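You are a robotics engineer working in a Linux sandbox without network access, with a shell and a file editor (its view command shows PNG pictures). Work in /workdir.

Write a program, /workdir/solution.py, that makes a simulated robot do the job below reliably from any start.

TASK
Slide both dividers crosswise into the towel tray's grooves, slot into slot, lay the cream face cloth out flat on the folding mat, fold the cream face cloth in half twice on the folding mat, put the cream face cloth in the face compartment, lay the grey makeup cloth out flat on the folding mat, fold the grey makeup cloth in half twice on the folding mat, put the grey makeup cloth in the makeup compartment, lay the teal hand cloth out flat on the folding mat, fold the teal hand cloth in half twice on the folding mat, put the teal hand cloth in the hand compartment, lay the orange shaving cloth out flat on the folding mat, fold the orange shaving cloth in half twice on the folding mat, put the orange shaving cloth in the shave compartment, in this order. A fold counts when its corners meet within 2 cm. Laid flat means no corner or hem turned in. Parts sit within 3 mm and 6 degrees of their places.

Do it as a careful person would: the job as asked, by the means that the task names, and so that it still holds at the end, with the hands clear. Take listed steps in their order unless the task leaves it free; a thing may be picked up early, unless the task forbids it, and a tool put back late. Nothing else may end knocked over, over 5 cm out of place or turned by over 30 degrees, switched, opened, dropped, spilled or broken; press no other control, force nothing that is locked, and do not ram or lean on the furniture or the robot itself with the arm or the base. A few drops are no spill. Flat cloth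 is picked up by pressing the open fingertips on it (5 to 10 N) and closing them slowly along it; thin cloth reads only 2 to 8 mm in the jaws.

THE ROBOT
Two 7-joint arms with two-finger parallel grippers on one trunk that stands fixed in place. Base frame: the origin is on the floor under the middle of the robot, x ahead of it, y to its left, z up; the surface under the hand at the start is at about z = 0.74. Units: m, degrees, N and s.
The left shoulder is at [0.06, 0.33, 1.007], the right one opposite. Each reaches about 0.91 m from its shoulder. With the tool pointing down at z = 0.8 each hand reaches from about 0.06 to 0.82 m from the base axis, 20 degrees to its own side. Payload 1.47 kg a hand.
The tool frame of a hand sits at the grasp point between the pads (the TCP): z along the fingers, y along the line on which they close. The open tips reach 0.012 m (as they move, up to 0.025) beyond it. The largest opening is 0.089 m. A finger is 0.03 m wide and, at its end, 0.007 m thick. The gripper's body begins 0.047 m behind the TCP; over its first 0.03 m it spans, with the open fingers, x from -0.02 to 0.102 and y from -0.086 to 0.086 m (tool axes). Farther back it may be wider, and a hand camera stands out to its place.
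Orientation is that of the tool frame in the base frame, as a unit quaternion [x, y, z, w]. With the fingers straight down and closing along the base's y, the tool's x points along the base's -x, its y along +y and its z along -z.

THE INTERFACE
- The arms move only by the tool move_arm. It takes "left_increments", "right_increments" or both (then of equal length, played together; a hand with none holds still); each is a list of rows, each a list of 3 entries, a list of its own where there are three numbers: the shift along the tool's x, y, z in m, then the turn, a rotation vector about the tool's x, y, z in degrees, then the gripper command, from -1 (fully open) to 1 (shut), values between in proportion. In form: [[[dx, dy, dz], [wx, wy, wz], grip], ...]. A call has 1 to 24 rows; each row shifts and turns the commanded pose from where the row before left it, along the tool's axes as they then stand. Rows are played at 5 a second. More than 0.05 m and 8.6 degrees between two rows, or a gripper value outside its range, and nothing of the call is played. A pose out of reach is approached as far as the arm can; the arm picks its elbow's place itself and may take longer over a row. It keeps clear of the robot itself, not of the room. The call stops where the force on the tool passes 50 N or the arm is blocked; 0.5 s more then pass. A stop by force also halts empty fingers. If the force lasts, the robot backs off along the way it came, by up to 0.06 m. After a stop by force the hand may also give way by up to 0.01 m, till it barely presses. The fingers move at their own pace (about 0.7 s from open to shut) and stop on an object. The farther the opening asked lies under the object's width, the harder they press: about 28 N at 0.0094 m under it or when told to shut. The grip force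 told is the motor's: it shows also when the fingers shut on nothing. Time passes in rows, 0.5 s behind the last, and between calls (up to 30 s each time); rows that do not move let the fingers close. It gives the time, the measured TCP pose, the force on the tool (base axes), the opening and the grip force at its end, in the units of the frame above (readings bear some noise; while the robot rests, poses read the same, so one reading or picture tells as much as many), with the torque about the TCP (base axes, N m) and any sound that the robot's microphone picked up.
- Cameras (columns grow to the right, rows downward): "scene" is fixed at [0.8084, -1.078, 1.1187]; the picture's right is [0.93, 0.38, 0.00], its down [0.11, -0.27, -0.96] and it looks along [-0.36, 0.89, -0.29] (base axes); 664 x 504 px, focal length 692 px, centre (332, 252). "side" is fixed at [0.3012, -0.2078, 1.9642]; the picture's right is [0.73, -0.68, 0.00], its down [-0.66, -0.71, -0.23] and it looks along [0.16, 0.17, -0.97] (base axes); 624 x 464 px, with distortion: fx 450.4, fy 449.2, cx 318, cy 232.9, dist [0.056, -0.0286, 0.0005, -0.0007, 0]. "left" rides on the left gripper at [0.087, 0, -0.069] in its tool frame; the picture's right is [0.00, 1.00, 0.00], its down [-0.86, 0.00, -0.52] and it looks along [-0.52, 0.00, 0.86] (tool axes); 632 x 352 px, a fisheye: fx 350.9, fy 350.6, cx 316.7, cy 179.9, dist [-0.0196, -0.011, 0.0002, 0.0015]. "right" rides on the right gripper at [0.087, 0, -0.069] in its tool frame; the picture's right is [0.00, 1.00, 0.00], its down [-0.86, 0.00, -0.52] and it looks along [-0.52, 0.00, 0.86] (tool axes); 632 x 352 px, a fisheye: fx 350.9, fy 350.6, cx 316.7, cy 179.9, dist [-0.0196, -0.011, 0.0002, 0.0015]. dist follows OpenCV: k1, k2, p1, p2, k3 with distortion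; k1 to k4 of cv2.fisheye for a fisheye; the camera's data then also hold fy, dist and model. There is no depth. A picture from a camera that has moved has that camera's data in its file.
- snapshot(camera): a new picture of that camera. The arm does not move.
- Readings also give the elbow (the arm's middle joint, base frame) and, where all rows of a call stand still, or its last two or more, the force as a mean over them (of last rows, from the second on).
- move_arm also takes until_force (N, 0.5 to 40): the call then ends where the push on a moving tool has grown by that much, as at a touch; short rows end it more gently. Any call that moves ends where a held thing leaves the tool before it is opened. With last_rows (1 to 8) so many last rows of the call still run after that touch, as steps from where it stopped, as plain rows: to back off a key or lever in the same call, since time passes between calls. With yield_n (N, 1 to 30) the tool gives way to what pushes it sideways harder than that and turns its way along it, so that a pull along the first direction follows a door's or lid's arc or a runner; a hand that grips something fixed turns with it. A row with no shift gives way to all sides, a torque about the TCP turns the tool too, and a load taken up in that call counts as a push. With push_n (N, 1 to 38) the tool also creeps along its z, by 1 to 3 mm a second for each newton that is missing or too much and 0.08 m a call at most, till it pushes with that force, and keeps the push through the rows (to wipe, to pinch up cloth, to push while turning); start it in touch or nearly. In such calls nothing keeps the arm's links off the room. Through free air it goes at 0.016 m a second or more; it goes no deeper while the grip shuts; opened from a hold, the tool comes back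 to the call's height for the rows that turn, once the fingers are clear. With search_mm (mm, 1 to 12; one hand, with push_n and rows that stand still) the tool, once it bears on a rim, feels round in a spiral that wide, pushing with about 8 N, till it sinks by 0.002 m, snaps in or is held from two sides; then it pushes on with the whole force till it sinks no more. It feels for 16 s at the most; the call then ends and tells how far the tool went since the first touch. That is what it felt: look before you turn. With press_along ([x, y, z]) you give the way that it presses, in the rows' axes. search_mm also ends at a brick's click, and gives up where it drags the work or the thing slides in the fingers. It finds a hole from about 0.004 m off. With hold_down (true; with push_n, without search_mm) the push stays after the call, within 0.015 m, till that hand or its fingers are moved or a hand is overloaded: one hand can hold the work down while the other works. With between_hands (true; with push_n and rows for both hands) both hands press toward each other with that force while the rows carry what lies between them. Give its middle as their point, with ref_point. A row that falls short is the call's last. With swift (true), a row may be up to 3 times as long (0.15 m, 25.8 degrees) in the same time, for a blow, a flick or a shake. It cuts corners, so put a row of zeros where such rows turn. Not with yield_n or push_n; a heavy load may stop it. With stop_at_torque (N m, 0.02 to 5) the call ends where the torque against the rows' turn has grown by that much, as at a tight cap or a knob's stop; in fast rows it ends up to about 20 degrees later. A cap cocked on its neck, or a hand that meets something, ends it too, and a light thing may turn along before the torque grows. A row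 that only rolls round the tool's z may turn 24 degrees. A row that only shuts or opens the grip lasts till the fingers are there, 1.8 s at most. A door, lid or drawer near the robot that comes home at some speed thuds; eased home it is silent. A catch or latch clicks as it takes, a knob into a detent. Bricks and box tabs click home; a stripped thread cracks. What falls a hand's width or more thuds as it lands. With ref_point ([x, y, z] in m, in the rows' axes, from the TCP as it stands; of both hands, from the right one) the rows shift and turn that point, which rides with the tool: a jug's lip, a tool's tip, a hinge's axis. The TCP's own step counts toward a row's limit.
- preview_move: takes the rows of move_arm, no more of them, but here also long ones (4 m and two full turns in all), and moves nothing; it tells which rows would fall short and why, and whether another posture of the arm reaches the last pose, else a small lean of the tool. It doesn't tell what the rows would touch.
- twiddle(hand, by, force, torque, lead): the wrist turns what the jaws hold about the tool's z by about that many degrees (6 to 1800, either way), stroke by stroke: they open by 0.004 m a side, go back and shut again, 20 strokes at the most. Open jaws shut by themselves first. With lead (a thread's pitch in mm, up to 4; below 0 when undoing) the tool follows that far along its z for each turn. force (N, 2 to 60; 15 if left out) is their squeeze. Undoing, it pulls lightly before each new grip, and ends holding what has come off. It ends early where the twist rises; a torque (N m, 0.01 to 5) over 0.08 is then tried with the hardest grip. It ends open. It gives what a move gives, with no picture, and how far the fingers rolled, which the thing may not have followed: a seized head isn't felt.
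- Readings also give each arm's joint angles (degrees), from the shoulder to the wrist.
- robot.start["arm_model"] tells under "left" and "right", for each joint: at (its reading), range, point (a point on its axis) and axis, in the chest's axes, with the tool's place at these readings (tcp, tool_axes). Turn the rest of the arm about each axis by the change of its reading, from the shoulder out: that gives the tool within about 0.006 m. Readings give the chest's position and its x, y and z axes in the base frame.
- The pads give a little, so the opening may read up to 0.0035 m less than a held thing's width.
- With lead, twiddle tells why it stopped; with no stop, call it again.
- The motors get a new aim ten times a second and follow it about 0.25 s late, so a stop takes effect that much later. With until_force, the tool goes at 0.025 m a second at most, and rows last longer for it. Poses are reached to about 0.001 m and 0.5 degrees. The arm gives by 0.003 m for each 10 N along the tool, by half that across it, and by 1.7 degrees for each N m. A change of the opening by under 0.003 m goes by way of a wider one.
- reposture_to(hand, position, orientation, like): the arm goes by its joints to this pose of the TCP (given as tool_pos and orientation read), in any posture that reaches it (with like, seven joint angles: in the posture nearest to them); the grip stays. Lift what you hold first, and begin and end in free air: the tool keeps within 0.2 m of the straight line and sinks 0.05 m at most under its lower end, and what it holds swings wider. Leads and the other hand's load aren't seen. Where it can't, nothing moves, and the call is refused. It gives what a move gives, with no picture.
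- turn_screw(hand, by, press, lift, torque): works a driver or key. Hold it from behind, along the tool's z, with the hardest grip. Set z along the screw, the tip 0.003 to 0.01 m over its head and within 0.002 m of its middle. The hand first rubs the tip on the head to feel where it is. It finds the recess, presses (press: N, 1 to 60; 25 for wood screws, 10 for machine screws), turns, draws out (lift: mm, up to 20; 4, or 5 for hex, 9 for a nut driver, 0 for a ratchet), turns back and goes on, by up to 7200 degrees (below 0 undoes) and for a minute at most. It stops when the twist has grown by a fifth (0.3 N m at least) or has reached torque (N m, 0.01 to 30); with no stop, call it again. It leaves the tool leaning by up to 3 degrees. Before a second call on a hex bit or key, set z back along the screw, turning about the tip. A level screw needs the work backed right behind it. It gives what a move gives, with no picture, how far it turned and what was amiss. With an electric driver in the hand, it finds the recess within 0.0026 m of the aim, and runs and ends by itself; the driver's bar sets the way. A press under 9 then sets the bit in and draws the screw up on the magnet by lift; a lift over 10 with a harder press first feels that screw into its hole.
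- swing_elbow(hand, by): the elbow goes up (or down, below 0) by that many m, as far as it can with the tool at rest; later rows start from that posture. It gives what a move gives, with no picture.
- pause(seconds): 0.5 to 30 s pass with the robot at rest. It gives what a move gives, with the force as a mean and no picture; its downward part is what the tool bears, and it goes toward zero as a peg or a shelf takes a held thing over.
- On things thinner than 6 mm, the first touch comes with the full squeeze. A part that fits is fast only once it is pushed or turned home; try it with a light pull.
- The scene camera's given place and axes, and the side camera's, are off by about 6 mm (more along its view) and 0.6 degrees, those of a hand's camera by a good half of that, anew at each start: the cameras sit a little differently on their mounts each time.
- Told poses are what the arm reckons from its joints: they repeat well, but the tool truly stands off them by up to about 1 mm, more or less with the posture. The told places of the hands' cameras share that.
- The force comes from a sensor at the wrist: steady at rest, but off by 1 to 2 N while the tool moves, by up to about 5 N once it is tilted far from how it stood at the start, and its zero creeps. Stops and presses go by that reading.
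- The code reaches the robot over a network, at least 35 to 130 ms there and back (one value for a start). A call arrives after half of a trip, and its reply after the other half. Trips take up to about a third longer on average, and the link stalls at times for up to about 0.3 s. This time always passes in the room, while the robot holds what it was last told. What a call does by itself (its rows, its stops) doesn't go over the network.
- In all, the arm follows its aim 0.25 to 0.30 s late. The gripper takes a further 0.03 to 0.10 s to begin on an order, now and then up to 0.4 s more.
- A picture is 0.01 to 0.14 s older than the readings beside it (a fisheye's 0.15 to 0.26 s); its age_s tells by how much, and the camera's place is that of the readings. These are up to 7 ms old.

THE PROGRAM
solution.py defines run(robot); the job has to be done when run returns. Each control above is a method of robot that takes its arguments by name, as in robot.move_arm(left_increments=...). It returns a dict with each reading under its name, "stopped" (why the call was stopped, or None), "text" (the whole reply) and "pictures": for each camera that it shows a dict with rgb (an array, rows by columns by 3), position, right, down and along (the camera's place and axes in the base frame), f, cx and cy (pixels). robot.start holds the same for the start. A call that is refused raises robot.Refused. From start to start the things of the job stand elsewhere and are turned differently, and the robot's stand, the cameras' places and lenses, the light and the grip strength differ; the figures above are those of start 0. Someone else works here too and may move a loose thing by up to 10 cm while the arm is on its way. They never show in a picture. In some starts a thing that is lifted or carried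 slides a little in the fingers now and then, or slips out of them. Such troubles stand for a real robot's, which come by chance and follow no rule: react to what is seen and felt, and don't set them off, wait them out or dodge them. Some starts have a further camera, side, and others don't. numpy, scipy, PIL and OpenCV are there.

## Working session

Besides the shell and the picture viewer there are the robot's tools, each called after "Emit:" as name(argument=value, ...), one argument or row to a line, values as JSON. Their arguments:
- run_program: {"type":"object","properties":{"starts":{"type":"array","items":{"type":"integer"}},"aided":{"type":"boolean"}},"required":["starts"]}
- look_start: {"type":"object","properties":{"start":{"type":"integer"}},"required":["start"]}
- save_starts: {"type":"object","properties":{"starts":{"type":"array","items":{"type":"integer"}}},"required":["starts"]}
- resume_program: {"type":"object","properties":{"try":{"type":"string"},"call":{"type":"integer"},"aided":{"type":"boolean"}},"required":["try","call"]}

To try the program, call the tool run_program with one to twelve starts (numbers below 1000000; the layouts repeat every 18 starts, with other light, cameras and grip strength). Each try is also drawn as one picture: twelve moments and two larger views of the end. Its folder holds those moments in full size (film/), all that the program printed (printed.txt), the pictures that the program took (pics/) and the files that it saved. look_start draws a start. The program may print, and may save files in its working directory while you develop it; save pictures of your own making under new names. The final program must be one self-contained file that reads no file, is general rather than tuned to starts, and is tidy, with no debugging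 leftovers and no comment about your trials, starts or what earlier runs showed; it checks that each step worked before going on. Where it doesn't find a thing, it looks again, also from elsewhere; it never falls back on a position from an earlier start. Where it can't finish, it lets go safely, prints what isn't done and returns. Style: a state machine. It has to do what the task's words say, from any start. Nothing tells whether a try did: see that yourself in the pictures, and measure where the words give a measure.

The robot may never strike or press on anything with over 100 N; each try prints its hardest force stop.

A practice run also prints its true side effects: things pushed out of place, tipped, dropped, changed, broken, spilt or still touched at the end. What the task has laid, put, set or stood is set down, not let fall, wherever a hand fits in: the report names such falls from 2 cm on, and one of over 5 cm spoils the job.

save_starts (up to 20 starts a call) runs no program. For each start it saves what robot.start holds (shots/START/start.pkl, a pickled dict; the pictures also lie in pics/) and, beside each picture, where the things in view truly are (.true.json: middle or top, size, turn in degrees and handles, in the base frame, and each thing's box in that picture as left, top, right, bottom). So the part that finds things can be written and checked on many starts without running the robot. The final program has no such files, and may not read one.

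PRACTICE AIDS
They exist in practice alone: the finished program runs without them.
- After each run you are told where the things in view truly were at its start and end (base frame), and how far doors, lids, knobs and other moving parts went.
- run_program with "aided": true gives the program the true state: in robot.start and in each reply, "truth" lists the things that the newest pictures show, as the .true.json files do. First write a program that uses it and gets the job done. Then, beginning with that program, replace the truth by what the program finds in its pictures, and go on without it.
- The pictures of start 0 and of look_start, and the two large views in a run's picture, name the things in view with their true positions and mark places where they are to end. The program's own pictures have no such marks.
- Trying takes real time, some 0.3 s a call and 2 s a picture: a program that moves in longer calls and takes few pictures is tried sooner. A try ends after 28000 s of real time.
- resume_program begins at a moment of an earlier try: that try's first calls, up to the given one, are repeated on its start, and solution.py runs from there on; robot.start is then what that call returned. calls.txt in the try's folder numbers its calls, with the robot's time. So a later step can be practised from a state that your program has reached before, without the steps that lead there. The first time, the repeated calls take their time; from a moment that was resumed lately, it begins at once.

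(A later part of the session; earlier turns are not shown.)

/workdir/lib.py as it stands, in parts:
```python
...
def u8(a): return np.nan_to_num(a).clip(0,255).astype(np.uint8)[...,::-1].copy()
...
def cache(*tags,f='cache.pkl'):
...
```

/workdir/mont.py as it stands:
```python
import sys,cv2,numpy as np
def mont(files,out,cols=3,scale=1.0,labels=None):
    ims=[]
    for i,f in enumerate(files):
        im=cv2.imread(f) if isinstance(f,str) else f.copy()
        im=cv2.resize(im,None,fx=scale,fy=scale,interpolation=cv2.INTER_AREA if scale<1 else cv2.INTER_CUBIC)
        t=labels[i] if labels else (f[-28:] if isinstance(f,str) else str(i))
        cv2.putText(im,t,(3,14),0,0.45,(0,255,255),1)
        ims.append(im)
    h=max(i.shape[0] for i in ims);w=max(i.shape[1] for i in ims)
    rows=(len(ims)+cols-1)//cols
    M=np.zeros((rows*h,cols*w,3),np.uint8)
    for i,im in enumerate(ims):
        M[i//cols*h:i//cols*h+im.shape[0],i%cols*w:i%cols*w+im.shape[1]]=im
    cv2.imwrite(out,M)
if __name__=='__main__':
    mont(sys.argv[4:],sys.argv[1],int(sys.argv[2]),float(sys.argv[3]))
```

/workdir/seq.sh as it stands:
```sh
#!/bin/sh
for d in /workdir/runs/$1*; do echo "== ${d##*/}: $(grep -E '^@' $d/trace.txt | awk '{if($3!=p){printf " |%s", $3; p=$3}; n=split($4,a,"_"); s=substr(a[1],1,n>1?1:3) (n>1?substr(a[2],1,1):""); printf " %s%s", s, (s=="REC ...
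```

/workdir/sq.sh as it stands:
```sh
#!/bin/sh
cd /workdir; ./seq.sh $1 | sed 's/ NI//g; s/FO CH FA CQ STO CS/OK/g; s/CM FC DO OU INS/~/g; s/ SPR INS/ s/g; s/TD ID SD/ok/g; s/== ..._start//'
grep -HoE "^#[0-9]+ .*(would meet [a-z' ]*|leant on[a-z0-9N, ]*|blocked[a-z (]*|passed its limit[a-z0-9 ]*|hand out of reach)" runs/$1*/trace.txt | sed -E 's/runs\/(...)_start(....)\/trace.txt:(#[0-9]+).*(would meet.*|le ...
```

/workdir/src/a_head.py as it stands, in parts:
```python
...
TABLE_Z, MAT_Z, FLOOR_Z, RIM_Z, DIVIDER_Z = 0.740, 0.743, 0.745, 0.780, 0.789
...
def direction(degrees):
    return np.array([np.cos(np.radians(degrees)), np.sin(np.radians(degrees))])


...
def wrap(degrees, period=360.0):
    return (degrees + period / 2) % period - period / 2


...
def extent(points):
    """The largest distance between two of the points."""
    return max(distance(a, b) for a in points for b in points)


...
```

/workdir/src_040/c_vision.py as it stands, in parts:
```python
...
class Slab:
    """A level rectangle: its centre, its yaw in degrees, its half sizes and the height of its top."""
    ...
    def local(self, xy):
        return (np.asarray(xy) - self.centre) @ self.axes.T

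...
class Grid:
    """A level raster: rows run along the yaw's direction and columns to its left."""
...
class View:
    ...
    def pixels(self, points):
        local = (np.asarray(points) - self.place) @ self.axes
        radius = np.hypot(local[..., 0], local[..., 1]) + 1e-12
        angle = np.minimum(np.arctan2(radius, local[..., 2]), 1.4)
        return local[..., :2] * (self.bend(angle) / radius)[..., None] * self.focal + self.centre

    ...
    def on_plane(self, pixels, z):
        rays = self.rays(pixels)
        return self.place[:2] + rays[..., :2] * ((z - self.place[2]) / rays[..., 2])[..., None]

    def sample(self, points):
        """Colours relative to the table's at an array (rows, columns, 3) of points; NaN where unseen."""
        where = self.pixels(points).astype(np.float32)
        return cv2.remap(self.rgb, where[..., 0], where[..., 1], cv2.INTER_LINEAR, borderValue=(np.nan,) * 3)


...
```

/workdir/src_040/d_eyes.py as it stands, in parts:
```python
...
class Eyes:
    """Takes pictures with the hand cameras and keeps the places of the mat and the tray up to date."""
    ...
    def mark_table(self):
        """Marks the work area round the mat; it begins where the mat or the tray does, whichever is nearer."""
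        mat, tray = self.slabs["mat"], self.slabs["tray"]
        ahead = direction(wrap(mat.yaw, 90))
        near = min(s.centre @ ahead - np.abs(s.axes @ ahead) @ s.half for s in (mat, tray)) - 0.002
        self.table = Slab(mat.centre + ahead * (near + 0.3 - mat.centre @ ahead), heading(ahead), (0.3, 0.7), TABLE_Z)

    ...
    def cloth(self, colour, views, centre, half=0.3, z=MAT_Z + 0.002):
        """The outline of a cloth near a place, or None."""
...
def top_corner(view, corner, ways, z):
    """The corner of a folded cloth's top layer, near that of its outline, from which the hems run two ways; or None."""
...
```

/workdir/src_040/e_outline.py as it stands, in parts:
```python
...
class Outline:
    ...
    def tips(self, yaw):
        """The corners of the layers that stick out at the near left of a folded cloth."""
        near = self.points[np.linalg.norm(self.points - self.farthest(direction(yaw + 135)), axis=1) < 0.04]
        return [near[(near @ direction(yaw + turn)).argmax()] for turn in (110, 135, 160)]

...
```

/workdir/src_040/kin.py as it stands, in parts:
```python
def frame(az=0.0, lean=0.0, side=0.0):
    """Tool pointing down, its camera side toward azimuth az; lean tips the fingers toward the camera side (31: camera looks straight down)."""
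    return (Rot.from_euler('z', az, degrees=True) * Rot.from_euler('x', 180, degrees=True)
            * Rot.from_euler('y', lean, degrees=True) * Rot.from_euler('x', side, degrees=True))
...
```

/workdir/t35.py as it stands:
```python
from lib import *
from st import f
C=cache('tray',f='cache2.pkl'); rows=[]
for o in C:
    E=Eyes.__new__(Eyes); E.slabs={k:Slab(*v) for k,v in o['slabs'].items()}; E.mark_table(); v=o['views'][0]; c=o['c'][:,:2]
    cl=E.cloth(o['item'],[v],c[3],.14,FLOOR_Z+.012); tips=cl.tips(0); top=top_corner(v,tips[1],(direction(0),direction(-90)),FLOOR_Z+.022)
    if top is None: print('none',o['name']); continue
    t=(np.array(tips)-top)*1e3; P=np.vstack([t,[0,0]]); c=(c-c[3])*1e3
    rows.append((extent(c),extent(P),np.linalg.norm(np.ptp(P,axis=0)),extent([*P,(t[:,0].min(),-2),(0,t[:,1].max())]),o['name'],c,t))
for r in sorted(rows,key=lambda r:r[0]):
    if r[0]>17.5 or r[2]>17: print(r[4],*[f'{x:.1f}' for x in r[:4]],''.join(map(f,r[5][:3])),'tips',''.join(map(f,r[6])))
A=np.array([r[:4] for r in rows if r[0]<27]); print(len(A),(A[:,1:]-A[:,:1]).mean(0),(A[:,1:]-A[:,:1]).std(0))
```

```bash
cd /workdir; ./sq.sh 041; python st.py 041 f2 STOW
```

```text
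3168:  |short SUR ok |long ok |cream CM ~ s OK |grey ~ s OK |teal ~ s OK |orange ~ s OK UNF OU INS s OK UNF OU INS SPR REC@383 INS s s OK |REVIEW ->
3169:  |short SUR TD ID RD@32 REC@32 TD RD@53 TD ID REC@64 TD RD@80 ok |long ok |cream ~ s s FO CH FA CQ UNF OU INS DO OU INS s FO CH FA CQ UNF OU INS s s FO CH FA CQ UNF OU INS s s OK |grey ~ s SPR REC@367 INS s OK |teal ~ s FO CH UNF OU INS s s SPR REC@486 INS OK UNF REC@529 FC DO FO OU INS s s OK UNF OU INS s DO OU INS s FO CH FA CQ UNF REC@663 INS DO OU INS DO OU INS DO OU INS SPR
3170:  |short SUR ok |long ok |cream CM ~ s OK |grey ~ s s OK |teal ~ s OK UNF OU INS s s FO CH UNF OU INS s DO OU INS s s s SLI INS FO CH FA CQ UNF OU INS s s s OK |orange ~ s OK UNF OU INS s s OK |REVIEW ->
3171:  |short SUR ok |long ok |cream ~ s OK |grey ~ s OK |teal ~ s FO CH UNF OU INS DO OU INS s OK UNF OU INS s s s OK UNF OU INS s s s OK |orange ~ s FO CH FA CQ UNF OU INS s s s FO CH FA CQ UNF OU INS s s OK |REVIEW ->
3172:  |short SUR ok |long ok |cream CM ~ s OK |grey ~ s s FO CH FA CQ UNF OU INS s s s OK UNF OU INS s OK |teal ~ s OK |orange ~ s OK |REVIEW ->
3173:  |short SUR ok |long TD ID RD@58 ok |cream CM ~ s OK UNF OU INS s s OK |grey ~ s s OK |teal ~ s OK |orange ~ s OK |REVIEW ->
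{'STOW_DEPTH': [0.061, 0.065]}
3168 cr 0 1:(-1,8,7)(-6,11,9) f:(-1,9)(-8,1)(-4,-4)=13/19h41 S:(1,11)(4,10)(3,0)=11/17h41 
3168 gr 1 1:(0,8,6)(-8,11,8) f:(0,8)(-9,0)(-4,-6)=15/20h41 S:(6,14)(8,11)(7,0)=15/19h41 
3168 te 1 1:(-2,10,7)(-7,10,5) f:(-2,12)(-8,0)(-2,-1)=13/24h32 S:(2,16)(3,6)(5,0)=16/22h35 
3168 or 1 1:(-3,8,5)(1,8,5) f:(-2,8)(-6,4)(-10,-7)=17/20h29 S:(3,12)(4,7)(0,-8)=20/24h32 INSPECT
3168 or 1 1:(-5,7,6)(-5,9,7) f:(-4,7)(-9,1)(-8,-6)=14/20h30 S:(0,9)(-1,3)(-2,-10)=19/23h32 INSPECT
3168 or 1 1:(-1,7,8)(-5,8,5) f:(-1,6)(-6,7)(-4,-3)=10/19h41 S:(3,9)(2,12)(1,-3)=15/18h43 
3169 cr 1 1:(2,10,12)(5,9,11) f:(1,10)(-9,4)(-16,-9)=25/30h34 INSPECT
3169 cr 1 1:(-3,5,11)(4,7,11) f:(-4,7)(-6,6)(-12,-9)=18/26h40 INSPECT
3169 cr 1 1:(0,9,6)(2,8,7) f:(0,8)(-2,6)(-9,-5)=16/23h39 INSPECT
3169 cr 1 1:(0,9,6)(-4,11,6) f:(0,10)(-6,8)(-5,0)=11/18h43 S:(4,12)(16,17)(12,4)=23/26h41 
3169 gr 0 1:(-7,7,14)(3,9,11) f:(-8,8)(-9,1)(-11,-8)=16/28h38 S:(0,12)(0,8)(-4,-3)=16/22h37 
3169 te 1 1:(25,17,8)(-8,20,6) INSPECT
3169 te 1 1:(1,9,12)(0,10,10) f:(-1,10)(-3,5)(-5,-2)=13/21h33 S:(3,13)(-2,7)(-13,-8)=26/28h36 RECOVER
3169 te 1 1:(0,5,8)(1,8,12) f:(0,5)(-4,8)(-8,-5)=14/24h41 S:(3,9)(4,13)(-6,-4)=20/22h42 INSPECT
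3169 te 1 1:(0,10,11)(0,9,2) f:(0,10)(-6,2)(-9,-5)=17/19h39 RECOVER
3170 cr 1 1:(-1,9,6)(-8,10,11) f:(-1,8)(-7,0)(-3,-5)=13/23h41 S:(2,16)(8,16)(8,6)=18/20h40 
3170 gr 1 1:(-4,9,6)(-8,12,9) f:(-4,8)(-11,-1)(-4,-7)=15/22h41 S:(-1,9)(-1,7)(2,-3)=12/17h42 
3170 te 0 1:(-3,8,9)(-8,13,8) f:(-3,8)(-9,-2)(-4,-5)=13/20h38 S:(0,12)(-8,5)(-4,-6)=18/21h40 INSPECT
3170 te 0 1:(-16,11,9)(-13,15,4) INSPECT
3170 te 0 1:(-3,11,8)(-6,14,13) f:(-3,11)(-9,-1)(-2,-7)=18/26h31 INSPECT
3170 te 0 1:(-4,8,6)(-7,11,6) f:(-4,9)(-9,2)(-5,-6)=15/21h36 S:(2,12)(6,10)(6,-2)=15/20h36 
3170 or 0 1:(-2,12,10)(-5,11,8) f:(-3,10)(-8,1)(-5,-2)=12/22h41 S:(2,15)(0,8)(0,-2)=17/22h40 INSPECT
3170 or 0 1:(-1,8,8)(-3,9,13) f:(-1,7)(-8,0)(-2,-10)=17/23h37 S:(3,10)(-1,7)(1,-6)=16/22h37 
3171 cr 0 1:(-2,8,7)(-4,9,10) f:(-2,7)(-7,4)(-5,-5)=12/23h42 S:(-2,10)(0,13)(-2,-1)=14/17h42 
3171 gr 0 1:(1,7,15)(0,9,11) f:(-1,9)(-3,5)(-8,-3)=14/25h36 S:(-1,9)(1,9)(-8,-4)=16/20h39 
3171 te 0 1:(24,17,8)(-9,19,5) INSPECT
3171 te 0 1:(3,7,7)(-5,8,8) f:(2,7)(-2,7)(-3,-4)=12/19h40 S:(3,8)(7,12)(4,-5)=17/19h40 INSPECT
3171 te 0 1:(-2,7,7)(-3,8,9) f:(-2,5)(-5,9)(-5,-3)=12/23h35 S:(0,7)(9,15)(3,-1)=17/21h34 INSPECT
3171 te 0 1:(-2,7,6)(-4,9,10) f:(-2,7)(-7,3)(-4,-5)=12/22h36 S:(-1,2)(-1,9)(-1,-4)=13/22h37 
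3171 or 0 1:(0,9,11)(7,7,10) f:(0,8)(3,11)(-8,-5)=19/23h39 INSPECT
3171 or 0 1:(-8,9,10)(3,10,10) f:(-8,8)(-10,-7)(-7,-13)=21/26h37 INSPECT
3171 or 0 1:(-1,9,7)(-4,12,11) f:(-1,8)(-8,0)(-6,-4)=13/22h41 S:(4,13)(8,10)(6,-3)=16/22h41 
3172 cr 1 1:(0,9,6)(-8,13,7) f:(-1,9)(-6,-1)(-1,-4)=13/18h41 S:(4,11)(8,8)(7,-1)=12/19h41 
3172 gr 0 1:(1,7,14)(5,9,12) f:(0,7)(-3,1)(-10,-8)=18/28h37 INSPECT
3172 gr 0 1:(-1,8,13)(-1,9,8) f:(-1,7)(-2,11)(-6,-5)=16/21h39 S:(3,11)(6,15)(-1,-4)=20/22h39 INSPECT
3172 gr 0 1:(1,8,10)(-3,9,10) f:(1,6)(-5,2)(-4,-7)=14/23h37 S:(3,13)(14,18)(13,6)=23/25h35 
3172 te 1 1:(4,6,9)(-3,10,8) f:(4,6)(-5,-2)(-5,-7)=16/23h34 S:(5,10)(3,5)(2,-5)=15/20h35 
3172 or 0 1:(0,9,6)(-3,10,6) f:(-1,8)(-6,1)(-5,-6)=15/19h29 S:(3,10)(-3,4)(-1,-6)=16/20h33 
3173 cr 1 1:(-1,4,6)(-6,5,6) f:(-1,4)(-7,6)(-4,-6)=12/20h43 S:(0,9)(4,13)(2,-4)=17/18h43 INSPECT
3173 cr 1 1:(-5,7,6)(-5,8,4) f:(-6,9)(-10,2)(-8,-6)=15/20h30 S:(-1,11)(-5,7)(-5,-4)=16/20h31 
3173 gr 1 1:(-3,6,13)(-3,8,12) f:(-5,7)(-12,2)(-10,-7)=15/26h41 S:(1,11)(-2,8)(-2,-4)=15/20h41 
3173 te 0 1:(-3,7,11)(-7,9,8) f:(-4,7)(-10,2)(-6,-7)=14/23h35 S:(-3,8)(-6,5)(-6,-8)=16/21h36 
3173 or 0 1:(-3,8,3)(-7,9,5) f:(-3,7)(-10,3)(-6,-7)=14/19h30 S:(-3,10)(-2,7)(-3,-8)=18/23h31 
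```

```bash
cd /workdir; cat t34.py mk2.py; python mk2.py 039 040 041; python t35.py; python t32.py 041
```

```text
from st import *
import re
ims=[];labs=[];RR={}
for pat in sys.argv[2:]:
  for t in trials(pat):
    S=t['S']; o=[1,0,3,2]
    if 'tray' not in S or not S['tray']['a'][1]: continue
    name=t['run'][1:3]+t['run'][-2:]+t['item'][:2]+str(S['tray']['call'])
    if not re.search(sys.argv[1],name): continue
    if t['run'] not in RR: RR={t['run']:Replay(t['run'])}
    R=RR[t['run']]; i=S['tray']['call']; v=R.view(i); m=np.array(R.truth(i,'folding mat')['top']); c=S['tray']['c'][o]/1e3+m
    g=Grid(c[3,:2]+(.015,-.012),.04,FLOOR_Z+.018,.00025); im=v.sample(g.points); im=u8(im/np.nanpercentile(im,99)*250)
    for p,col in zip(c,((255,0,0),(0,255,0),(0,255,255),(0,0,255))):
        q=(g.frame.local(v.on_plane(v.pixels(p),FLOOR_Z+.018))+.04)/.00025; cv2.circle(im,(int(q[1]),int(q[0])),3,col,-1)
    ims.append(im[::-1,::-1].copy()); labs.append(name)
mont(ims,'v/a.png',4,1.0,labs)
from st import *
out=[];RR={}
for pat in sys.argv[1:]:
  for t in trials(pat):
    S=t['S']; o=[1,0,3,2]
    if 'tray' not in S: continue
    if t['run'] not in RR: RR={t['run']:Replay(t['run'])}
    R=RR[t['run']]; R.E.mark_table(); i=S['tray']['call']; v=R.view(i); m=np.array(R.truth(i,'folding mat')['top']); c=S['tray']['c'][o]/1e3+m
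    tr=R.truth(i,'towel tray'); E=Eyes.__new__(Eyes)
    out.append(dict(name=t['run'][1:3]+t['run'][-2:]+t['item'][:2]+str(i),item=t['item'],tag='tray',c=c,views=[v.__dict__],slabs={k:(s.centre if k=='mat' else tr['centre'][:2],s.yaw,s.half,s.z) for k,s in R.E.slabs.items()}))
pickle.dump(out,open('cache2.pkl','wb')); print(len(out))
80
4169gr412 15.5 17.5 17.5 18.9 (4,3)(4,15)(4,11) tips (7,16)(6,16)(6,15)
4051te470 15.6 16.4 17.1 18.4 (-13,1)(-8,10)(-12,10) tips (-12,10)(-13,10)(-14,9)
3944gr217 15.7 17.3 17.3 17.3 (-8,1)(-1,15)(-1,8) tips (3,13)(3,13)(-5,-2)
4171gr199 15.8 17.9 18.3 18.1 (8,4)(7,13)(9,13) tips (10,14)(9,13)(1,-2)
3944cr153 16.3 17.1 18.3 18.3 (-12,-4)(-5,10)(-1,8) tips (-2,9)(-3,9)(-11,-6)
4060or542 16.5 17.0 17.0 18.8 (3,4)(4,16)(0,15) tips (6,16)(1,14)(1,13)
4170or508 17.1 18.3 18.3 19.8 (0,2)(2,17)(0,10) tips (5,17)(4,17)(2,10)
4173cr155 17.1 17.4 17.4 18.8 (-2,4)(-2,13)(2,17) tips (6,16)(5,16)(2,11)
4060gr283 17.3 17.9 19.2 21.1 (1,8)(-3,17)(-7,10) tips (-2,18)(-3,17)(-7,8)
4171te308 17.3 16.9 17.8 19.7 (-4,5)(-1,13)(3,17) tips (4,16)(4,16)(-3,4)
4171te383 17.5 17.9 19.0 20.8 (-3,1)(-3,8)(6,16) tips (6,17)(5,16)(-3,7)
4058te298 17.7 14.2 18.4 18.7 (-14,0)(-10,12)(-1,12) tips (-7,11)(-8,11)(-13,-2)
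4067gr227 17.7 14.5 14.5 16.3 (4,-3)(9,14)(2,13) tips (3,14)(2,13)(1,12)
4053or336 17.9 18.7 18.7 19.4 (-6,0)(-1,10)(2,16) tips (4,15)(4,15)(-5,-1)
4170cr128 17.9 11.5 12.1 13.8 (-8,-6)(-6,10)(0,10) tips (-5,10)(-6,9)(-7,9)
4173or407 18.0 17.2 17.2 19.2 (3,8)(0,18)(1,15) tips (1,17)(1,16)(1,16)
4058or360 18.2 18.2 18.3 20.1 (-2,6)(3,18)(-2,10) tips (7,17)(6,16)(-0,6)
4170te258 18.4 20.8 20.8 22.5 (4,6)(4,18)(-4,11) tips (10,18)(1,11)(0,10)
4061cr126 18.6 21.2 21.2 21.2 (3,8)(11,15)(8,13) tips (13,13)(8,10)(-0,-3)
4060cr211 18.7 17.0 17.0 18.7 (18,5)(7,16)(1,11) tips (7,15)(1,10)(0,10)
4061te502 19.0 19.0 19.0 20.8 (7,10)(6,18)(0,14) tips (8,17)(1,14)(0,12)
4168or369 19.1 20.3 20.3 21.9 (2,10)(2,19)(1,13) tips (4,20)(4,19)(2,18)
4169te594 19.7 23.5 23.5 23.5 (6,4)(9,13)(10,17) tips (11,18)(10,18)(-0,-2)
4061gr378 19.9 21.1 21.9 23.7 (4,6)(6,19)(-2,7) tips (7,20)(7,19)(-2,4)
3943te372 20.0 19.6 19.6 21.0 (16,12)(6,19)(5,17) tips (7,18)(6,18)(5,16)
4053te260 20.0 22.3 22.3 22.3 (-11,-4)(-7,6)(1,12) tips (3,11)(-7,4)(-11,-6)
4168or315 20.2 19.3 19.3 21.0 (0,8)(3,20)(4,15) tips (5,19)(4,18)(3,17)
4172gr261 20.2 21.8 21.8 22.3 (1,4)(4,15)(7,19) tips (9,20)(9,19)(5,13)
4172gr317 22.8 12.8 16.7 18.3 (-13,-6)(-10,7)(1,12) tips (1,12)(-10,8)(-10,7)
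4169cr333 23.3 10.9 11.1 12.7 (-12,-4)(-8,8)(4,13) tips (-7,8)(-7,8)(-8,7)
4053gr199 23.6 14.2 17.4 18.9 (-11,-4)(-8,6)(3,15) tips (4,13)(-6,5)(-7,4)
4060or471 25.8 23.1 23.1 24.7 (21,15)(1,23)(3,23) tips (5,22)(5,22)(3,20)
4169te523 26.4 28.7 28.7 29.2 (13,8)(16,21)(11,15) tips (19,21)(18,20)(0,-1)
80 [-0.834 -0.497  1.   ] [2.648 2.402 2.254]
69 te d63 w16.8 hang (-31,-30,-26,-24) held (-26,-22,-14,-10) (19,24,27,35) shift (0,4,1,-8) mid (-5,-1) dx (4,1,-8) dy (3,2,-6)
70 te d55 w16.3 hang (-21,-28,-27,-11) held (-23,-24,-18,62) (1,15,21,44) shift (-7,-4,-6,-7) mid (-8,-1) dx (3,1,0) dy (4,7,-1)
72 or d53 w16.1 hang (-32,-29,-25,-19) held (-35,-24,-15,-5) (15,18,25,33) shift (-5,-1,-2,-1) mid (-8,0) dx (4,3,4) dy (2,3,0)
73 te d53 w16.4 hang (-31,-31,-28,-20) held (-31,-28,-16,-4) (18,25,24,32) shift (-3,-2,1,-3) mid (-4,-2) dx (1,4,0) dy (1,3,-1)
71 gr d49 w16.0 hang (-20,-37,-32,-28) held (-11,-26,-18,-9) (16,29,30,39) shift (-3,-3,1,-3) mid (-6,1) dx (0,4,0) dy (0,4,-1)
73 cr d56 w20.0 hang (-41,-42,-30,-23) held (-43,-38,-19,-7) (0,16,19,32) shift (-1,4,4,2) mid (-5,-3) dx (5,5,3) dy (2,5,2)
71 te d53 w16.7 hang (-34,-34,-33,-24) held (-31,-29,-23,-10) (19,28,32,37) shift (-5,-4,1,-2) mid (-4,-1) dx (1,6,3) dy (-5,6,1)
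70 or d52 w17.1 hang (-28,-26,-23,-14) held (-34,-25,-15,2) (6,19,24,34) shift (-7,-3,-0,-4) mid (-7,-3) dx (4,7,3) dy (3,7,4)
71 cr d54 w16.4 hang (-34,-37,-31,-21) held (-33,-33,-21,-6) (18,22,28,34) shift (-5,-5,2,-2) mid (-8,-0) dx (0,7,3) dy (3,9,4)
69 te d56 w16.8 hang (-30,-29,-20,-16) held (-27,-16,-2,2) (23,32,36,38) shift (-1,2,7,1) mid (-4,-1) dx (3,8,2) dy (4,5,1)
68 or d59 w16.7 hang (-29,-25,-25,-22) held (-29,-16,-14,-6) (17,19,25,34) shift (-15,-11,-7,-9) mid (-7,-1) dx (4,8,6) dy (2,2,-4)
70 or d54 w16.7 hang (-19,-24,-22,-18) held (-25,-24,-12,-3) (9,23,27,37) shift (-6,-1,2,-1) mid (-5,-2) dx (5,8,5) dy (5,7,0)
72 gr d54 w16.3 hang (-39,-35,-31,-24) held (-38,-27,-22,-11) (17,32,30,36) shift (-8,-4,-0,-3) mid (-7,0) dx (4,8,5) dy (4,4,1)
73 or d54 w16.7 hang (-31,-24,-23,-16) held (-34,-27,-14,-5) (14,27,27,34) shift (-3,-3,5,0) mid (-4,-1) dx (0,8,3) dy (3,4,-1)
68 or d56 w16.3 hang (-22,-23,-21,-13) held (-28,-23,-4,5) (10,21,34,36) shift (-7,-3,1,-2) mid (-5,-1) dx (4,8,5) dy (3,5,-0)
72 te d54 w16.3 hang (-21,-22,-24,-19) held (-28,-22,-14,-2) (6,18,26,33) shift (-9,-8,-1,-2) mid (-7,0) dx (1,8,7) dy (4,7,2)
71 te d55 w16.4 hang (-27,-26,-24,-16) held (-32,-29,-11,-1) (13,22,36,37) shift (-8,-7,1,-1) mid (-10,-1) dx (1,9,7) dy (1,5,-1)
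69 gr d52 w16.0 hang (-34,-27,-21,-21) held (-35,-24,-7,-5) (16,26,25,32) shift (-8,-0,1,-1) mid (-5,-3) dx (8,9,7) dy (4,7,5)
70 gr d54 w16.0 hang (-35,-35,-27,-18) held (-39,-39,-17,-3) (-17,11,23,34) shift (-9,-6,1,-3) mid (-6,-1) dx (3,10,6) dy (1,8,4)
73 gr d54 w16.7 hang (-29,-24,-28,-22) held (-31,-24,-16,-7) (15,26,26,38) shift (-6,-0,4,2) mid (-5,-2) dx (6,10,8) dy (4,6,3)
68 or d59 w17.3 hang (-37,-30,-23,-20) held (-33,-18,-9,-5) (22,19,28,32) shift (-15,-10,-5,-5) mid (-8,-1) dx (5,10,10) dy (4,3,-1)
73 cr d57 w16.4 hang (-33,-33,-30,-21) held (-32,-32,-20,-6) (19,25,32,34) shift (-5,-4,6,1) mid (-4,-1) dx (1,11,6) dy (5,7,2)
68 te d57 w16.3 hang (-17,-20,-22,-15) held (-18,-18,-11,0) (7,18,24,34) shift (-9,-5,2,-2) mid (-5,-1) dx (4,11,7) dy (4,6,1)
68 cr d53 w16.7 hang (-29,-29,-27,-19) held (-30,-30,-20,-7) (22,27,31,36) shift (-7,-5,5,0) mid (-5,-2) dx (2,12,7) dy (2,9,4)
71 te d54 w16.0 hang (-27,-29,-29,-22) held (-21,-23,-17,-6) (17,25,33,36) shift (-7,-5,7,1) mid (-6,-1) dx (2,14,8) dy (2,6,2)
72 cr d56 w20.5 hang (-38,-35,-30,-21) held (-24,-24,-12,0) (29,23,32,35) shift (-9,-4,5,-1) mid (-5,3) dx (5,14,8) dy (2,9,3)
70 te d51 w17.5 hang (-34,-33,-25,-14) held (-33,-32,-13,2) (19,20,33,37) shift (-12,-6,3,-1) mid (-5,-2) dx (6,15,11) dy (3,8,4)
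70 cr d57 w20.1 hang (-37,-31,-28,-21) held (-38,-28,-20,-6) (-19,26,30,38) shift (-11,-8,4,0) mid (-5,-2) dx (3,15,11) dy (8,16,11)
71 or d52 w16.7 hang (-26,-24,-23,-17) held (-32,-26,-14,1) (14,23,29,35) shift (-16,-11,-0,-4) mid (-7,-1) dx (5,16,12) dy (5,10,1)
68 gr d57 w16.3 hang (-22,-22,-25,-17) held (-25,-19,-16,-3) (12,25,29,36) shift (-7,-1,10,4) mid (-3,-2) dx (6,17,11) dy (6,11,6)
72 gr d53 w16.3 hang (-26,-33,-28,-20) held (-38,-23,-15,-2) (1,26,29,34) shift (-18,-16,1,-1) mid (-10,0) dx (2,19,17) dy (7,16,13)
69 cr d55 w16.3 hang (-33,-30,-26,-18) held (-26,-22,-11,0) (27,33,38,38) shift (-14,-10,8,3) mid (-4,-1) dx (4,22,17) dy (2,9,4)
```

```bash
cd /workdir; python t34.py '4172gr317|4169cr333|4053gr199|4170cr128|4058te298|4051te470|4170te258|4173cr155' 040 041
```

```text
(no output)
```

View /workdir/v/a.png

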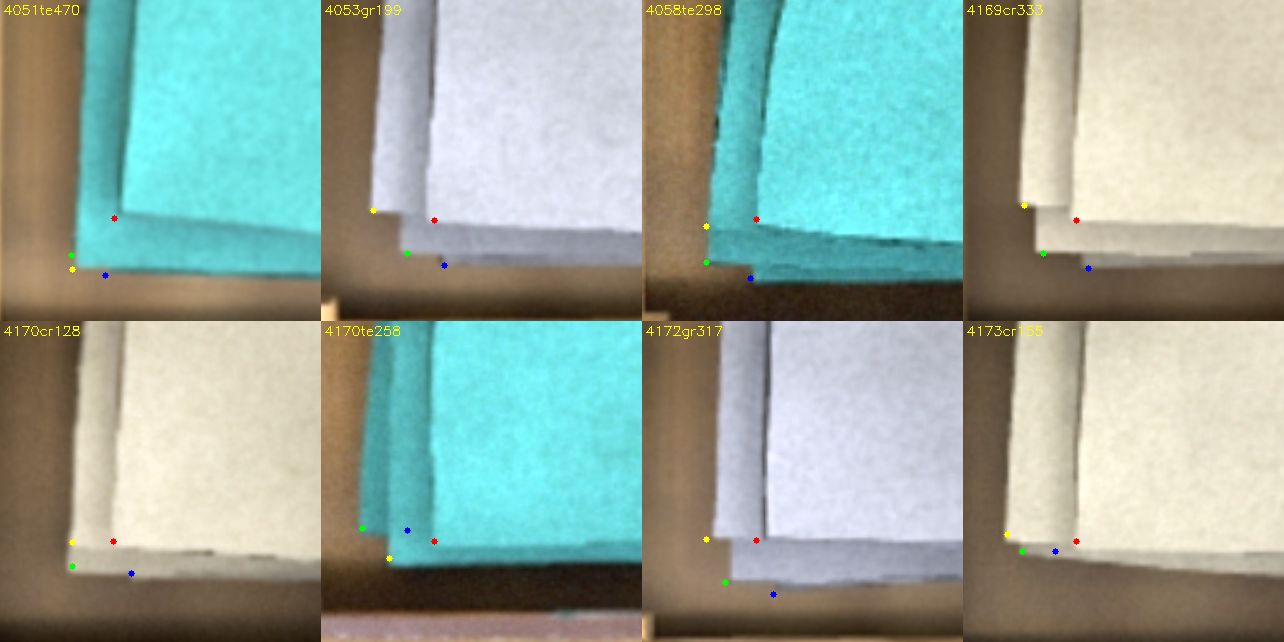

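```bash
cd /workdir; cat > t36.py <<'E'
from lib import *
from st import f
import re
C=cache('tray',f='cache2.pkl'); rows=[]; ims=[];labs=[]
def steps(points,centre,w=3,thr=20):
    ahead,behind=np.roll(points,-w,0)-points,points-np.roll(points,w,0)
    turn=wrap(np.degrees(np.arctan2(*ahead.T[::-1])-np.arctan2(*behind.T[::-1])))
    ok=(turn>thr)&(turn==ndimage.maximum_filter1d(turn,5,mode='wrap'))&(np.linalg.norm(points-centre,axis=1)<.028)
    return points[ok],turn[ok]
for o in C:
    E=Eyes.__new__(Eyes); E.slabs={k:Slab(*v) for k,v in o['slabs'].items()}; E.mark_table(); v=o['views'][0]; c=o['c'][:,:2]
    cl=E.cloth(o['item'],[v],c[3],.14,FLOOR_Z+.012); tips=cl.tips(0); top=top_corner(v,tips[1],(direction(0),direction(-90)),FLOOR_Z+.022)
    if top is None: print('none',o['name']); continue
    s,turn=steps(cl.points,tips[1])
    if re.search(sys.argv[1],o['name']):
        g=Grid(c[3]+(.005,-.002),.03,FLOOR_Z+.012,.0002); im=v.sample(g.points); im=u8(im/np.nanpercentile(im,99)*250)
        def dot(p,col,r):
            q=(g.frame.local(p)+.03)/.0002; cv2.circle(im,(int(q[1]),int(q[0])),r,col,-1)
        for p in cl.points: dot(p,(255,0,255),1)
        for p in s: dot(p,(0,0,0),3)
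        for p,col in zip(o['c'],((255,0,0),(0,255,0),(0,255,255),(0,0,255))): dot(v.on_plane(v.pixels(p),FLOOR_Z+.012),col,3)
        ims.append(im[::-1,::-1].copy()); labs.append(o['name'])
    t=(np.array(tips)-top)*1e3; s=(s-top)*1e3; P=np.vstack([t,[0,0]]); c=(c-c[3])*1e3; Q=np.vstack([t[1],s,[0,0]])
    rows.append((extent(c),extent([*P,(t[:,0].min(),-2),(0,t[:,1].max())]),extent(Q),extent([*Q,(Q[:,0].min(),-2),(0,Q[:,1].max())]),o['name'],c,s,turn))
for r in sorted(rows,key=lambda r:r[0]):
    if r[0]>17 or r[3]>17.5: print(r[4],*[f'{x:.1f}' for x in r[:4]],''.join(map(f,r[5][:3])),'steps',''.join(map(f,r[6])),r[7].round().astype(int))
A=np.array([r[:4] for r in rows if r[0]<27]); print(len(A),(A[:,1:]-A[:,:1]).mean(0),(A[:,1:]-A[:,:1]).std(0))
mont(ims,'v/a.png',4,1.0,labs)
E
python t36.py '4172gr317|4169cr333|4053gr199|4170cr128|4058te298|4051te470|4170te258|4173cr155'
```

```text
Traceback (most recent call last):
  File "/workdir/t36.py", line 15, in <module>
    if re.search(sys.argv[1],o['name']):
                 ^^^
NameError: name 'sys' is not defined. Did you forget to import 'sys'?
```

View /workdir/v/a.png

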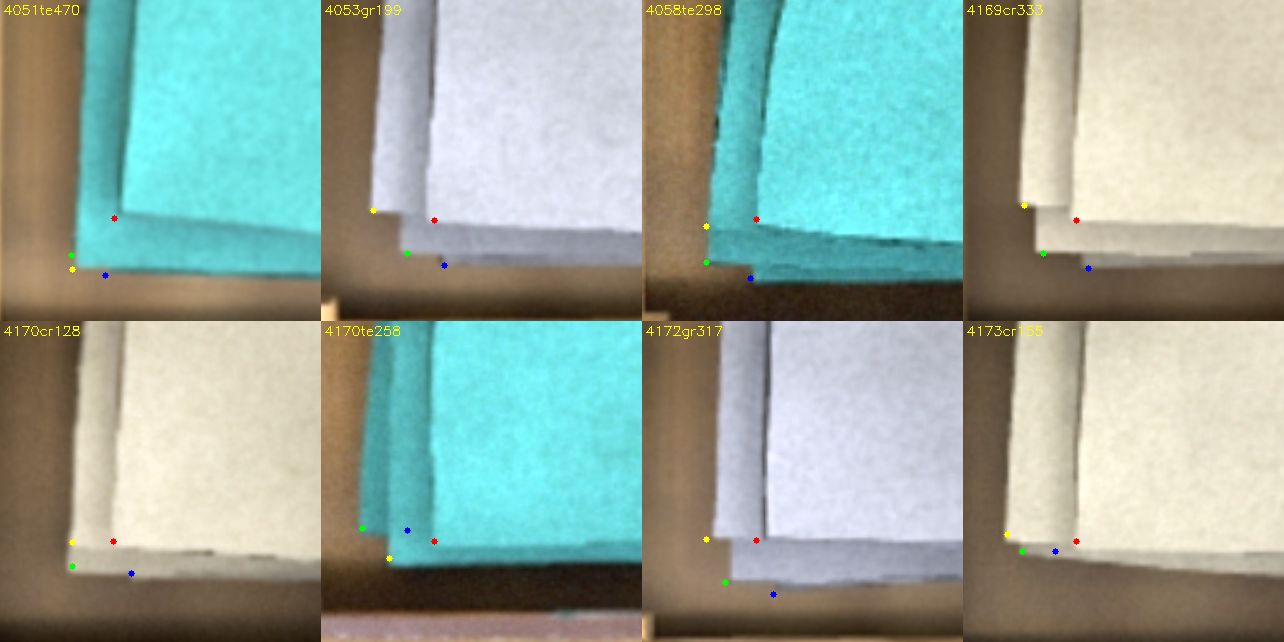

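```bash
cd /workdir; sed -i 's/^import re$/import re,sys/' t36.py; python t36.py '4172gr317|4169cr333|4053gr199|4170cr128|4058te298|4051te470|4170te258|4173cr155'
```

```text
3945or467 13.3 14.9 24.5 25.2 (-4,0)(-1,13)(-3,13) steps (-3,12)(-5,-2)(-7,-12) [56 22 36]
4051gr275 15.2 17.4 15.6 17.6 (12,4)(6,14)(2,15) steps (3,15) [65]
4169gr412 15.5 18.9 19.2 19.2 (4,3)(4,15)(4,11) steps (6,16)(0,-3) [58 33]
4051te470 15.6 18.4 16.4 17.7 (-13,1)(-8,10)(-12,10) steps (-13,10) [60]
3944te344 15.7 17.9 15.6 17.6 (-8,1)(-1,15)(-2,11) steps (1,14)(-8,0) [49 60]
4171gr199 15.8 18.1 17.1 17.7 (8,4)(7,13)(9,13) steps (9,13)(1,-2) [57 67]
4170or570 16.1 18.5 16.7 18.5 (-1,6)(2,16)(-2,13) steps (6,15)(1,13) [23 50]
4171or628 16.1 17.6 15.1 17.7 (-6,3)(-2,16)(2,13) steps (-0,15)(-5,2) [67 46]
3944cr153 16.3 18.3 16.3 18.0 (-12,-4)(-5,10)(-1,8) steps (-3,9)(-11,-6) [63 64]
3947cr128 16.4 12.3 16.7 18.1 (3,7)(10,13)(1,12) steps (13,11)(3,10) [51 66]
3946gr257 17.0 17.0 15.7 17.0 (-8,0)(-2,13)(3,13) steps (-2,13)(-8,-1) [64 48]
4061or569 17.1 17.0 16.0 18.2 (-2,4)(6,16)(1,13) steps (7,14)(1,11)(-2,1) [42 60 23]
3943cr190 17.1 16.7 14.2 16.1 (-5,-2)(-3,15)(-1,9) steps (2,14) [74]
4170or508 17.1 19.8 17.5 19.4 (0,2)(2,17)(0,10) steps (4,17)(2,10) [58 26]
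4173cr155 17.1 18.8 17.4 19.3 (-2,4)(-2,13)(2,17) steps (6,16)(2,11) [58 39]
4060gr283 17.3 21.1 17.5 20.6 (1,8)(-3,17)(-7,10) steps (-3,17)(-7,8) [60 43]
4171te308 17.3 19.7 16.9 18.8 (-4,5)(-1,13)(3,17) steps (4,16)(0,12) [52 36]
4171te383 17.5 20.8 17.0 19.7 (-3,1)(-3,8)(6,16) steps (5,16)(-2,8) [59 62]
4058te298 17.7 18.7 13.0 18.1 (-14,0)(-10,12)(-1,12) steps (-8,11)(-13,-1) [61 61]
4067gr227 17.7 16.3 13.1 15.1 (4,-3)(9,14)(2,13) steps (2,13) [54]
4053or336 17.9 19.4 17.7 19.1 (-6,0)(-1,10)(2,16) steps (4,15)(1,8)(-4,-0) [58 25 46]
4170cr128 17.9 13.8 11.3 13.0 (-8,-6)(-6,10)(0,10) steps (-6,9) [58]
4173or407 18.0 19.2 17.2 19.2 (3,8)(0,18)(1,15) steps (1,17) [59]
4058or360 18.2 20.1 17.5 19.3 (-2,6)(3,18)(-2,10) steps (6,16)(0,7) [56 36]
4170te258 18.4 22.5 19.9 21.7 (4,6)(4,18)(-4,11) steps (9,18)(1,11) [50 55]
4061cr126 18.6 21.2 20.2 20.2 (3,8)(11,15)(8,13) steps (13,13)(8,10)(4,6)(0,-2) [49 59 55 49]
4060cr211 18.7 18.7 17.0 18.8 (18,5)(7,16)(1,11) steps (7,15)(1,10) [58 58]
4061te502 19.0 20.8 19.0 20.8 (7,10)(6,18)(0,14) steps (8,17)(1,14) [39 58]
4168or369 19.1 21.9 22.1 22.1 (2,10)(2,19)(1,13) steps (4,19)(0,-2) [53 34]
4169te594 19.7 23.5 21.7 22.4 (6,4)(9,13)(10,17) steps (10,18)(0,-1) [55 56]
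4061gr378 19.9 23.7 20.5 22.7 (4,6)(6,19)(-2,7) steps (7,19)(-1,5) [65 55]
3943te372 20.0 21.0 19.3 20.8 (16,12)(6,19)(5,17) steps (6,18)(1,-1) [46 56]
4053te260 20.0 22.3 21.3 21.3 (-11,-4)(-7,6)(1,12) steps (2,11)(-7,4)(-11,-6) [52 64 43]
4168or315 20.2 21.0 18.6 20.6 (0,8)(3,20)(4,15) steps (4,18)(1,6) [59 21]
4172gr261 20.2 22.3 25.1 25.1 (1,4)(4,15)(7,19) steps (9,20)(5,13)(3,4)(1,-4) [53 37 23 23]
4172gr317 22.8 18.3 23.2 23.2 (-13,-6)(-10,7)(1,12) steps (1,12)(-10,8)(-13,-6) [60 57 25]
4169cr333 23.3 12.7 23.9 23.9 (-12,-4)(-8,8)(4,13) steps (5,12)(-7,8)(-11,-5) [62 75 54]
4053gr199 23.6 18.9 24.5 24.5 (-11,-4)(-8,6)(3,15) steps (4,13)(-6,5)(-10,-7) [65 61 34]
4060or471 25.8 24.7 22.6 24.5 (21,15)(1,23)(3,23) steps (4,21) [51]
4169te523 26.4 29.2 26.8 28.4 (13,8)(16,21)(11,15) steps (18,20)(13,14)(1,-1) [66 47 57]
80 [ 1.    -0.383  1.272] [2.254 2.167 1.899]
```

View /workdir/v/a.png

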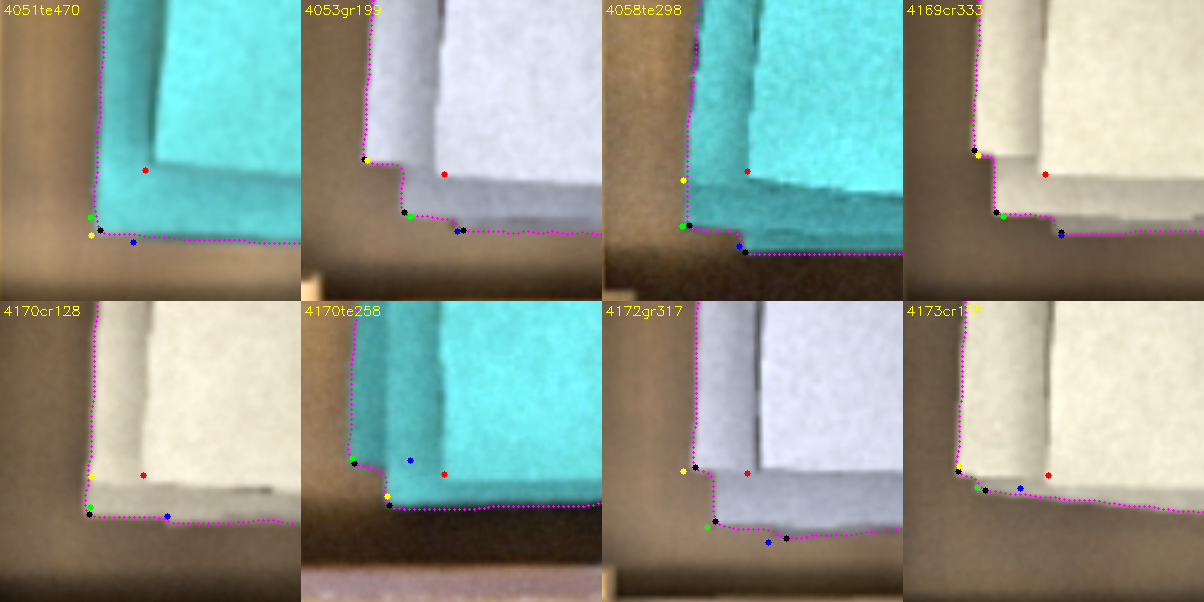

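```bash
cd /workdir; cat t33.py; cat st.py; python t33.py 040 041 | tail -80
```

```text
from st import *
rows=[]
for pat in sys.argv[1:]:
  for t in trials(pat):
    S=t['S']; o=[1,0,3,2]
    if 'tray' in S and S['tray']['a'][1]:
        tips=np.array(S['tray']['a'][0])*1e3; c=S['tray']['c'][o][:,:2]; c=c-c[3]; g=np.array(S['gaps']['a'][0])*1e3
        e0=extent([np.zeros(2),*tips]); H=np.array([tips[:,0].min(),min(0,tips[2,1]-g[0,1]-2)]); e1=extent([np.zeros(2),H,*tips])
        rows.append((extent(c),e0,e1,t['run'][1:3]+t['run'][-2:]+t['item'][:2],S['tray']['call'],c,tips,g))
for r in sorted(rows,key=lambda r:r[0]):
    if r[0]>16.5 or r[2]>17.5: print(f'{r[3]} {r[4]} true {r[0]:.0f} old {r[1]:.0f} new {r[2]:.0f}',''.join(map(f,r[5][:3])),'tips',''.join(map(f,r[6])),'g',f(r[7][0]))
print(len(rows))
from lib import *
import sys
def trials(pat):
    out=[]
    for d in sorted(glob.glob(f'/workdir/runs/{pat}*/data.pkl')):
        D=pickle.load(open(d,'rb')); cur=None
        for e in D:
            if e['tag']=='INSPECT' and e['a'][0]=='FOLD_ONCE':
                c=e['c']; idx=[int((c[:,:2]@s).argmax()) for s in ((1,1),(-1,1),(-1,-1),(1,-1))]
                cur=dict(run=d.split('/')[-2],item=e['item'],idx=idx,T=e['T'],S={}); out.append(cur); st='flat'
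            elif e['tag'] in('INSPECT','FIND_CLOTH','RECOVER'):
                if cur is not None and cur['item']==e['item']: cur['end']=e['tag']
                cur=None
            if cur is not None:
                tag=e['tag']
                while tag in cur['S']: tag+='+'
                cur['S'][tag]=dict(e,c=e['c'][cur['idx']]*1e3)
    return out
def spread(c,n=2): return max(np.linalg.norm((c[i]-c[j])[:n]) for i in range(4) for j in range(i))
def f(v): return '('+','.join(f'{x:.0f}' for x in v)+')'
def rel(c): return ''.join(f(np.r_[(c[i]-c[1])[:2]]) for i in (0,3,2))+f'={spread(c):.0f}/{spread(c,3):.0f}'
if __name__=='__main__':
    tr=trials(sys.argv[1]); keys=[k for k in tr[0]['T'] if len({t['T'][k] for t in tr})>1]; vals={k:sorted({t['T'][k] for t in tr}) for k in keys}; print(vals)
    for t in tr:
        S=t['S']; o=[t['run'][9:],t['item'][:2],''.join(str(vals[k].index(t['T'][k])) for k in keys)]
        if 'CHECK_HALF' in S: c=S['CHECK_HALF']['c']; o+=['1:'+f(c[0]-c[1])+f(c[3]-c[2])]
        for n in sys.argv[2:] or ('FOLD_AGAIN','laid','STOW'):
            if n in S: o+=[n[:1]+':'+rel(S[n]['c'])+f"h{S[n]['top']*1e3:.0f}"]
        print(*o,t.get('end',''))
4061cr 276 true 13 old 12 new 23 (-4,4)(0,13)(1,12) tips (1,12)(1,12)(-3,2) g (-1,11)
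4168gr 189 true 15 old 16 new 27 (-7,0)(-1,14)(1,11) tips (1,14)(-1,13)(-7,0) g (-0,10)
4172te 381 true 15 old 15 new 22 (-2,5)(3,15)(1,10) tips (5,14)(4,13)(-2,3) g (1,7)
4171gr 199 true 16 old 18 new 29 (8,4)(7,13)(9,13) tips (9,13)(8,13)(0,-2) g (-1,10)
4172or 446 true 16 old 16 new 21 (1,6)(4,16)(-2,10) tips (5,15)(5,15)(-1,8) g (-1,11)
4067te 292 true 17 old 16 new 16 (2,3)(5,9)(5,16) tips (6,15)(6,15)(5,14) g (1,6)
4061or 569 true 17 old 11 new 11 (-2,4)(6,16)(1,13) tips (2,11)(2,11)(1,10) g (-1,8)
4170or 508 true 17 old 19 new 19 (0,2)(2,17)(0,10) tips (5,18)(4,17)(4,17) g (-2,11)
4173cr 155 true 17 old 18 new 18 (-2,4)(-2,13)(2,17) tips (6,17)(6,17)(2,12) g (2,7)
4060gr 283 true 17 old 17 new 22 (1,8)(-3,17)(-7,10) tips (-3,17)(-3,16)(-8,7) g (-4,9)
4171te 308 true 17 old 17 new 24 (-4,5)(-1,13)(3,17) tips (5,17)(4,16)(-3,4) g (5,7)
4171te 383 true 17 old 17 new 20 (-3,1)(-3,8)(6,16) tips (6,16)(6,16)(-3,7) g (-1,7)
4058te 298 true 18 old 14 new 26 (-14,0)(-10,12)(-1,12) tips (-6,11)(-7,11)(-13,-2) g (1,10)
4067gr 227 true 18 old 14 new 14 (4,-3)(9,14)(2,13) tips (3,14)(2,13)(1,12) g (6,9)
4053or 336 true 18 old 19 new 29 (-6,0)(-1,10)(2,16) tips (4,15)(4,14)(-5,-2) g (2,8)
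4170cr 128 true 18 old 11 new 11 (-8,-6)(-6,10)(0,10) tips (-5,10)(-6,10)(-6,9) g (-1,8)
4173or 407 true 18 old 17 new 17 (3,8)(0,18)(1,15) tips (1,16)(1,16)(1,16) g (-4,10)
4058or 360 true 18 old 18 new 21 (-2,6)(3,18)(-2,10) tips (7,17)(6,16)(2,7) g (-4,9)
4170te 258 true 18 old 21 new 23 (4,6)(4,18)(-4,11) tips (11,19)(1,11)(1,10) g (-3,10)
4061cr 126 true 19 old 20 new 33 (3,8)(11,15)(8,13) tips (13,13)(8,11)(-0,-2) g (4,13)
4060cr 211 true 19 old 17 new 19 (18,5)(7,16)(1,11) tips (7,15)(2,11)(0,9) g (-1,10)
4061te 502 true 19 old 14 new 15 (7,10)(6,18)(0,14) tips (2,14)(1,14)(0,13) g (-0,11)
4168or 369 true 19 old 21 new 21 (2,10)(2,19)(1,13) tips (4,20)(3,20)(3,19) g (-7,8)
4169te 594 true 20 old 24 new 32 (6,4)(9,13)(10,17) tips (11,18)(11,17)(0,-3) g (-0,7)
4061gr 378 true 20 old 21 new 31 (4,6)(6,19)(-2,7) tips (7,20)(6,20)(-2,5) g (-1,13)
4053te 260 true 20 old 13 new 22 (-11,-4)(-7,6)(1,12) tips (3,11)(-7,4)(-8,4) g (1,9)
4168or 315 true 20 old 20 new 20 (0,8)(3,20)(4,15) tips (5,19)(4,19)(4,18) g (-4,10)
4172gr 261 true 20 old 21 new 21 (1,4)(4,15)(7,19) tips (9,19)(9,18)(5,12) g (-2,6)
4172gr 317 true 23 old 13 new 18 (-13,-6)(-10,7)(1,12) tips (1,12)(-10,8)(-10,7) g (0,7)
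4169cr 333 true 23 old 11 new 14 (-12,-4)(-8,8)(4,13) tips (-7,8)(-7,8)(-8,7) g (0,11)
4053gr 199 true 24 old 16 new 24 (-11,-4)(-8,6)(3,15) tips (5,12)(-7,4)(-8,3) g (0,10)
4060or 471 true 26 old 23 new 23 (21,15)(1,23)(3,23) tips (6,23)(5,22)(4,19) g (-16,6)
4169te 523 true 26 old 29 new 40 (13,8)(16,21)(11,15) tips (19,21)(18,20)(0,-2) g (-10,11)
59
```

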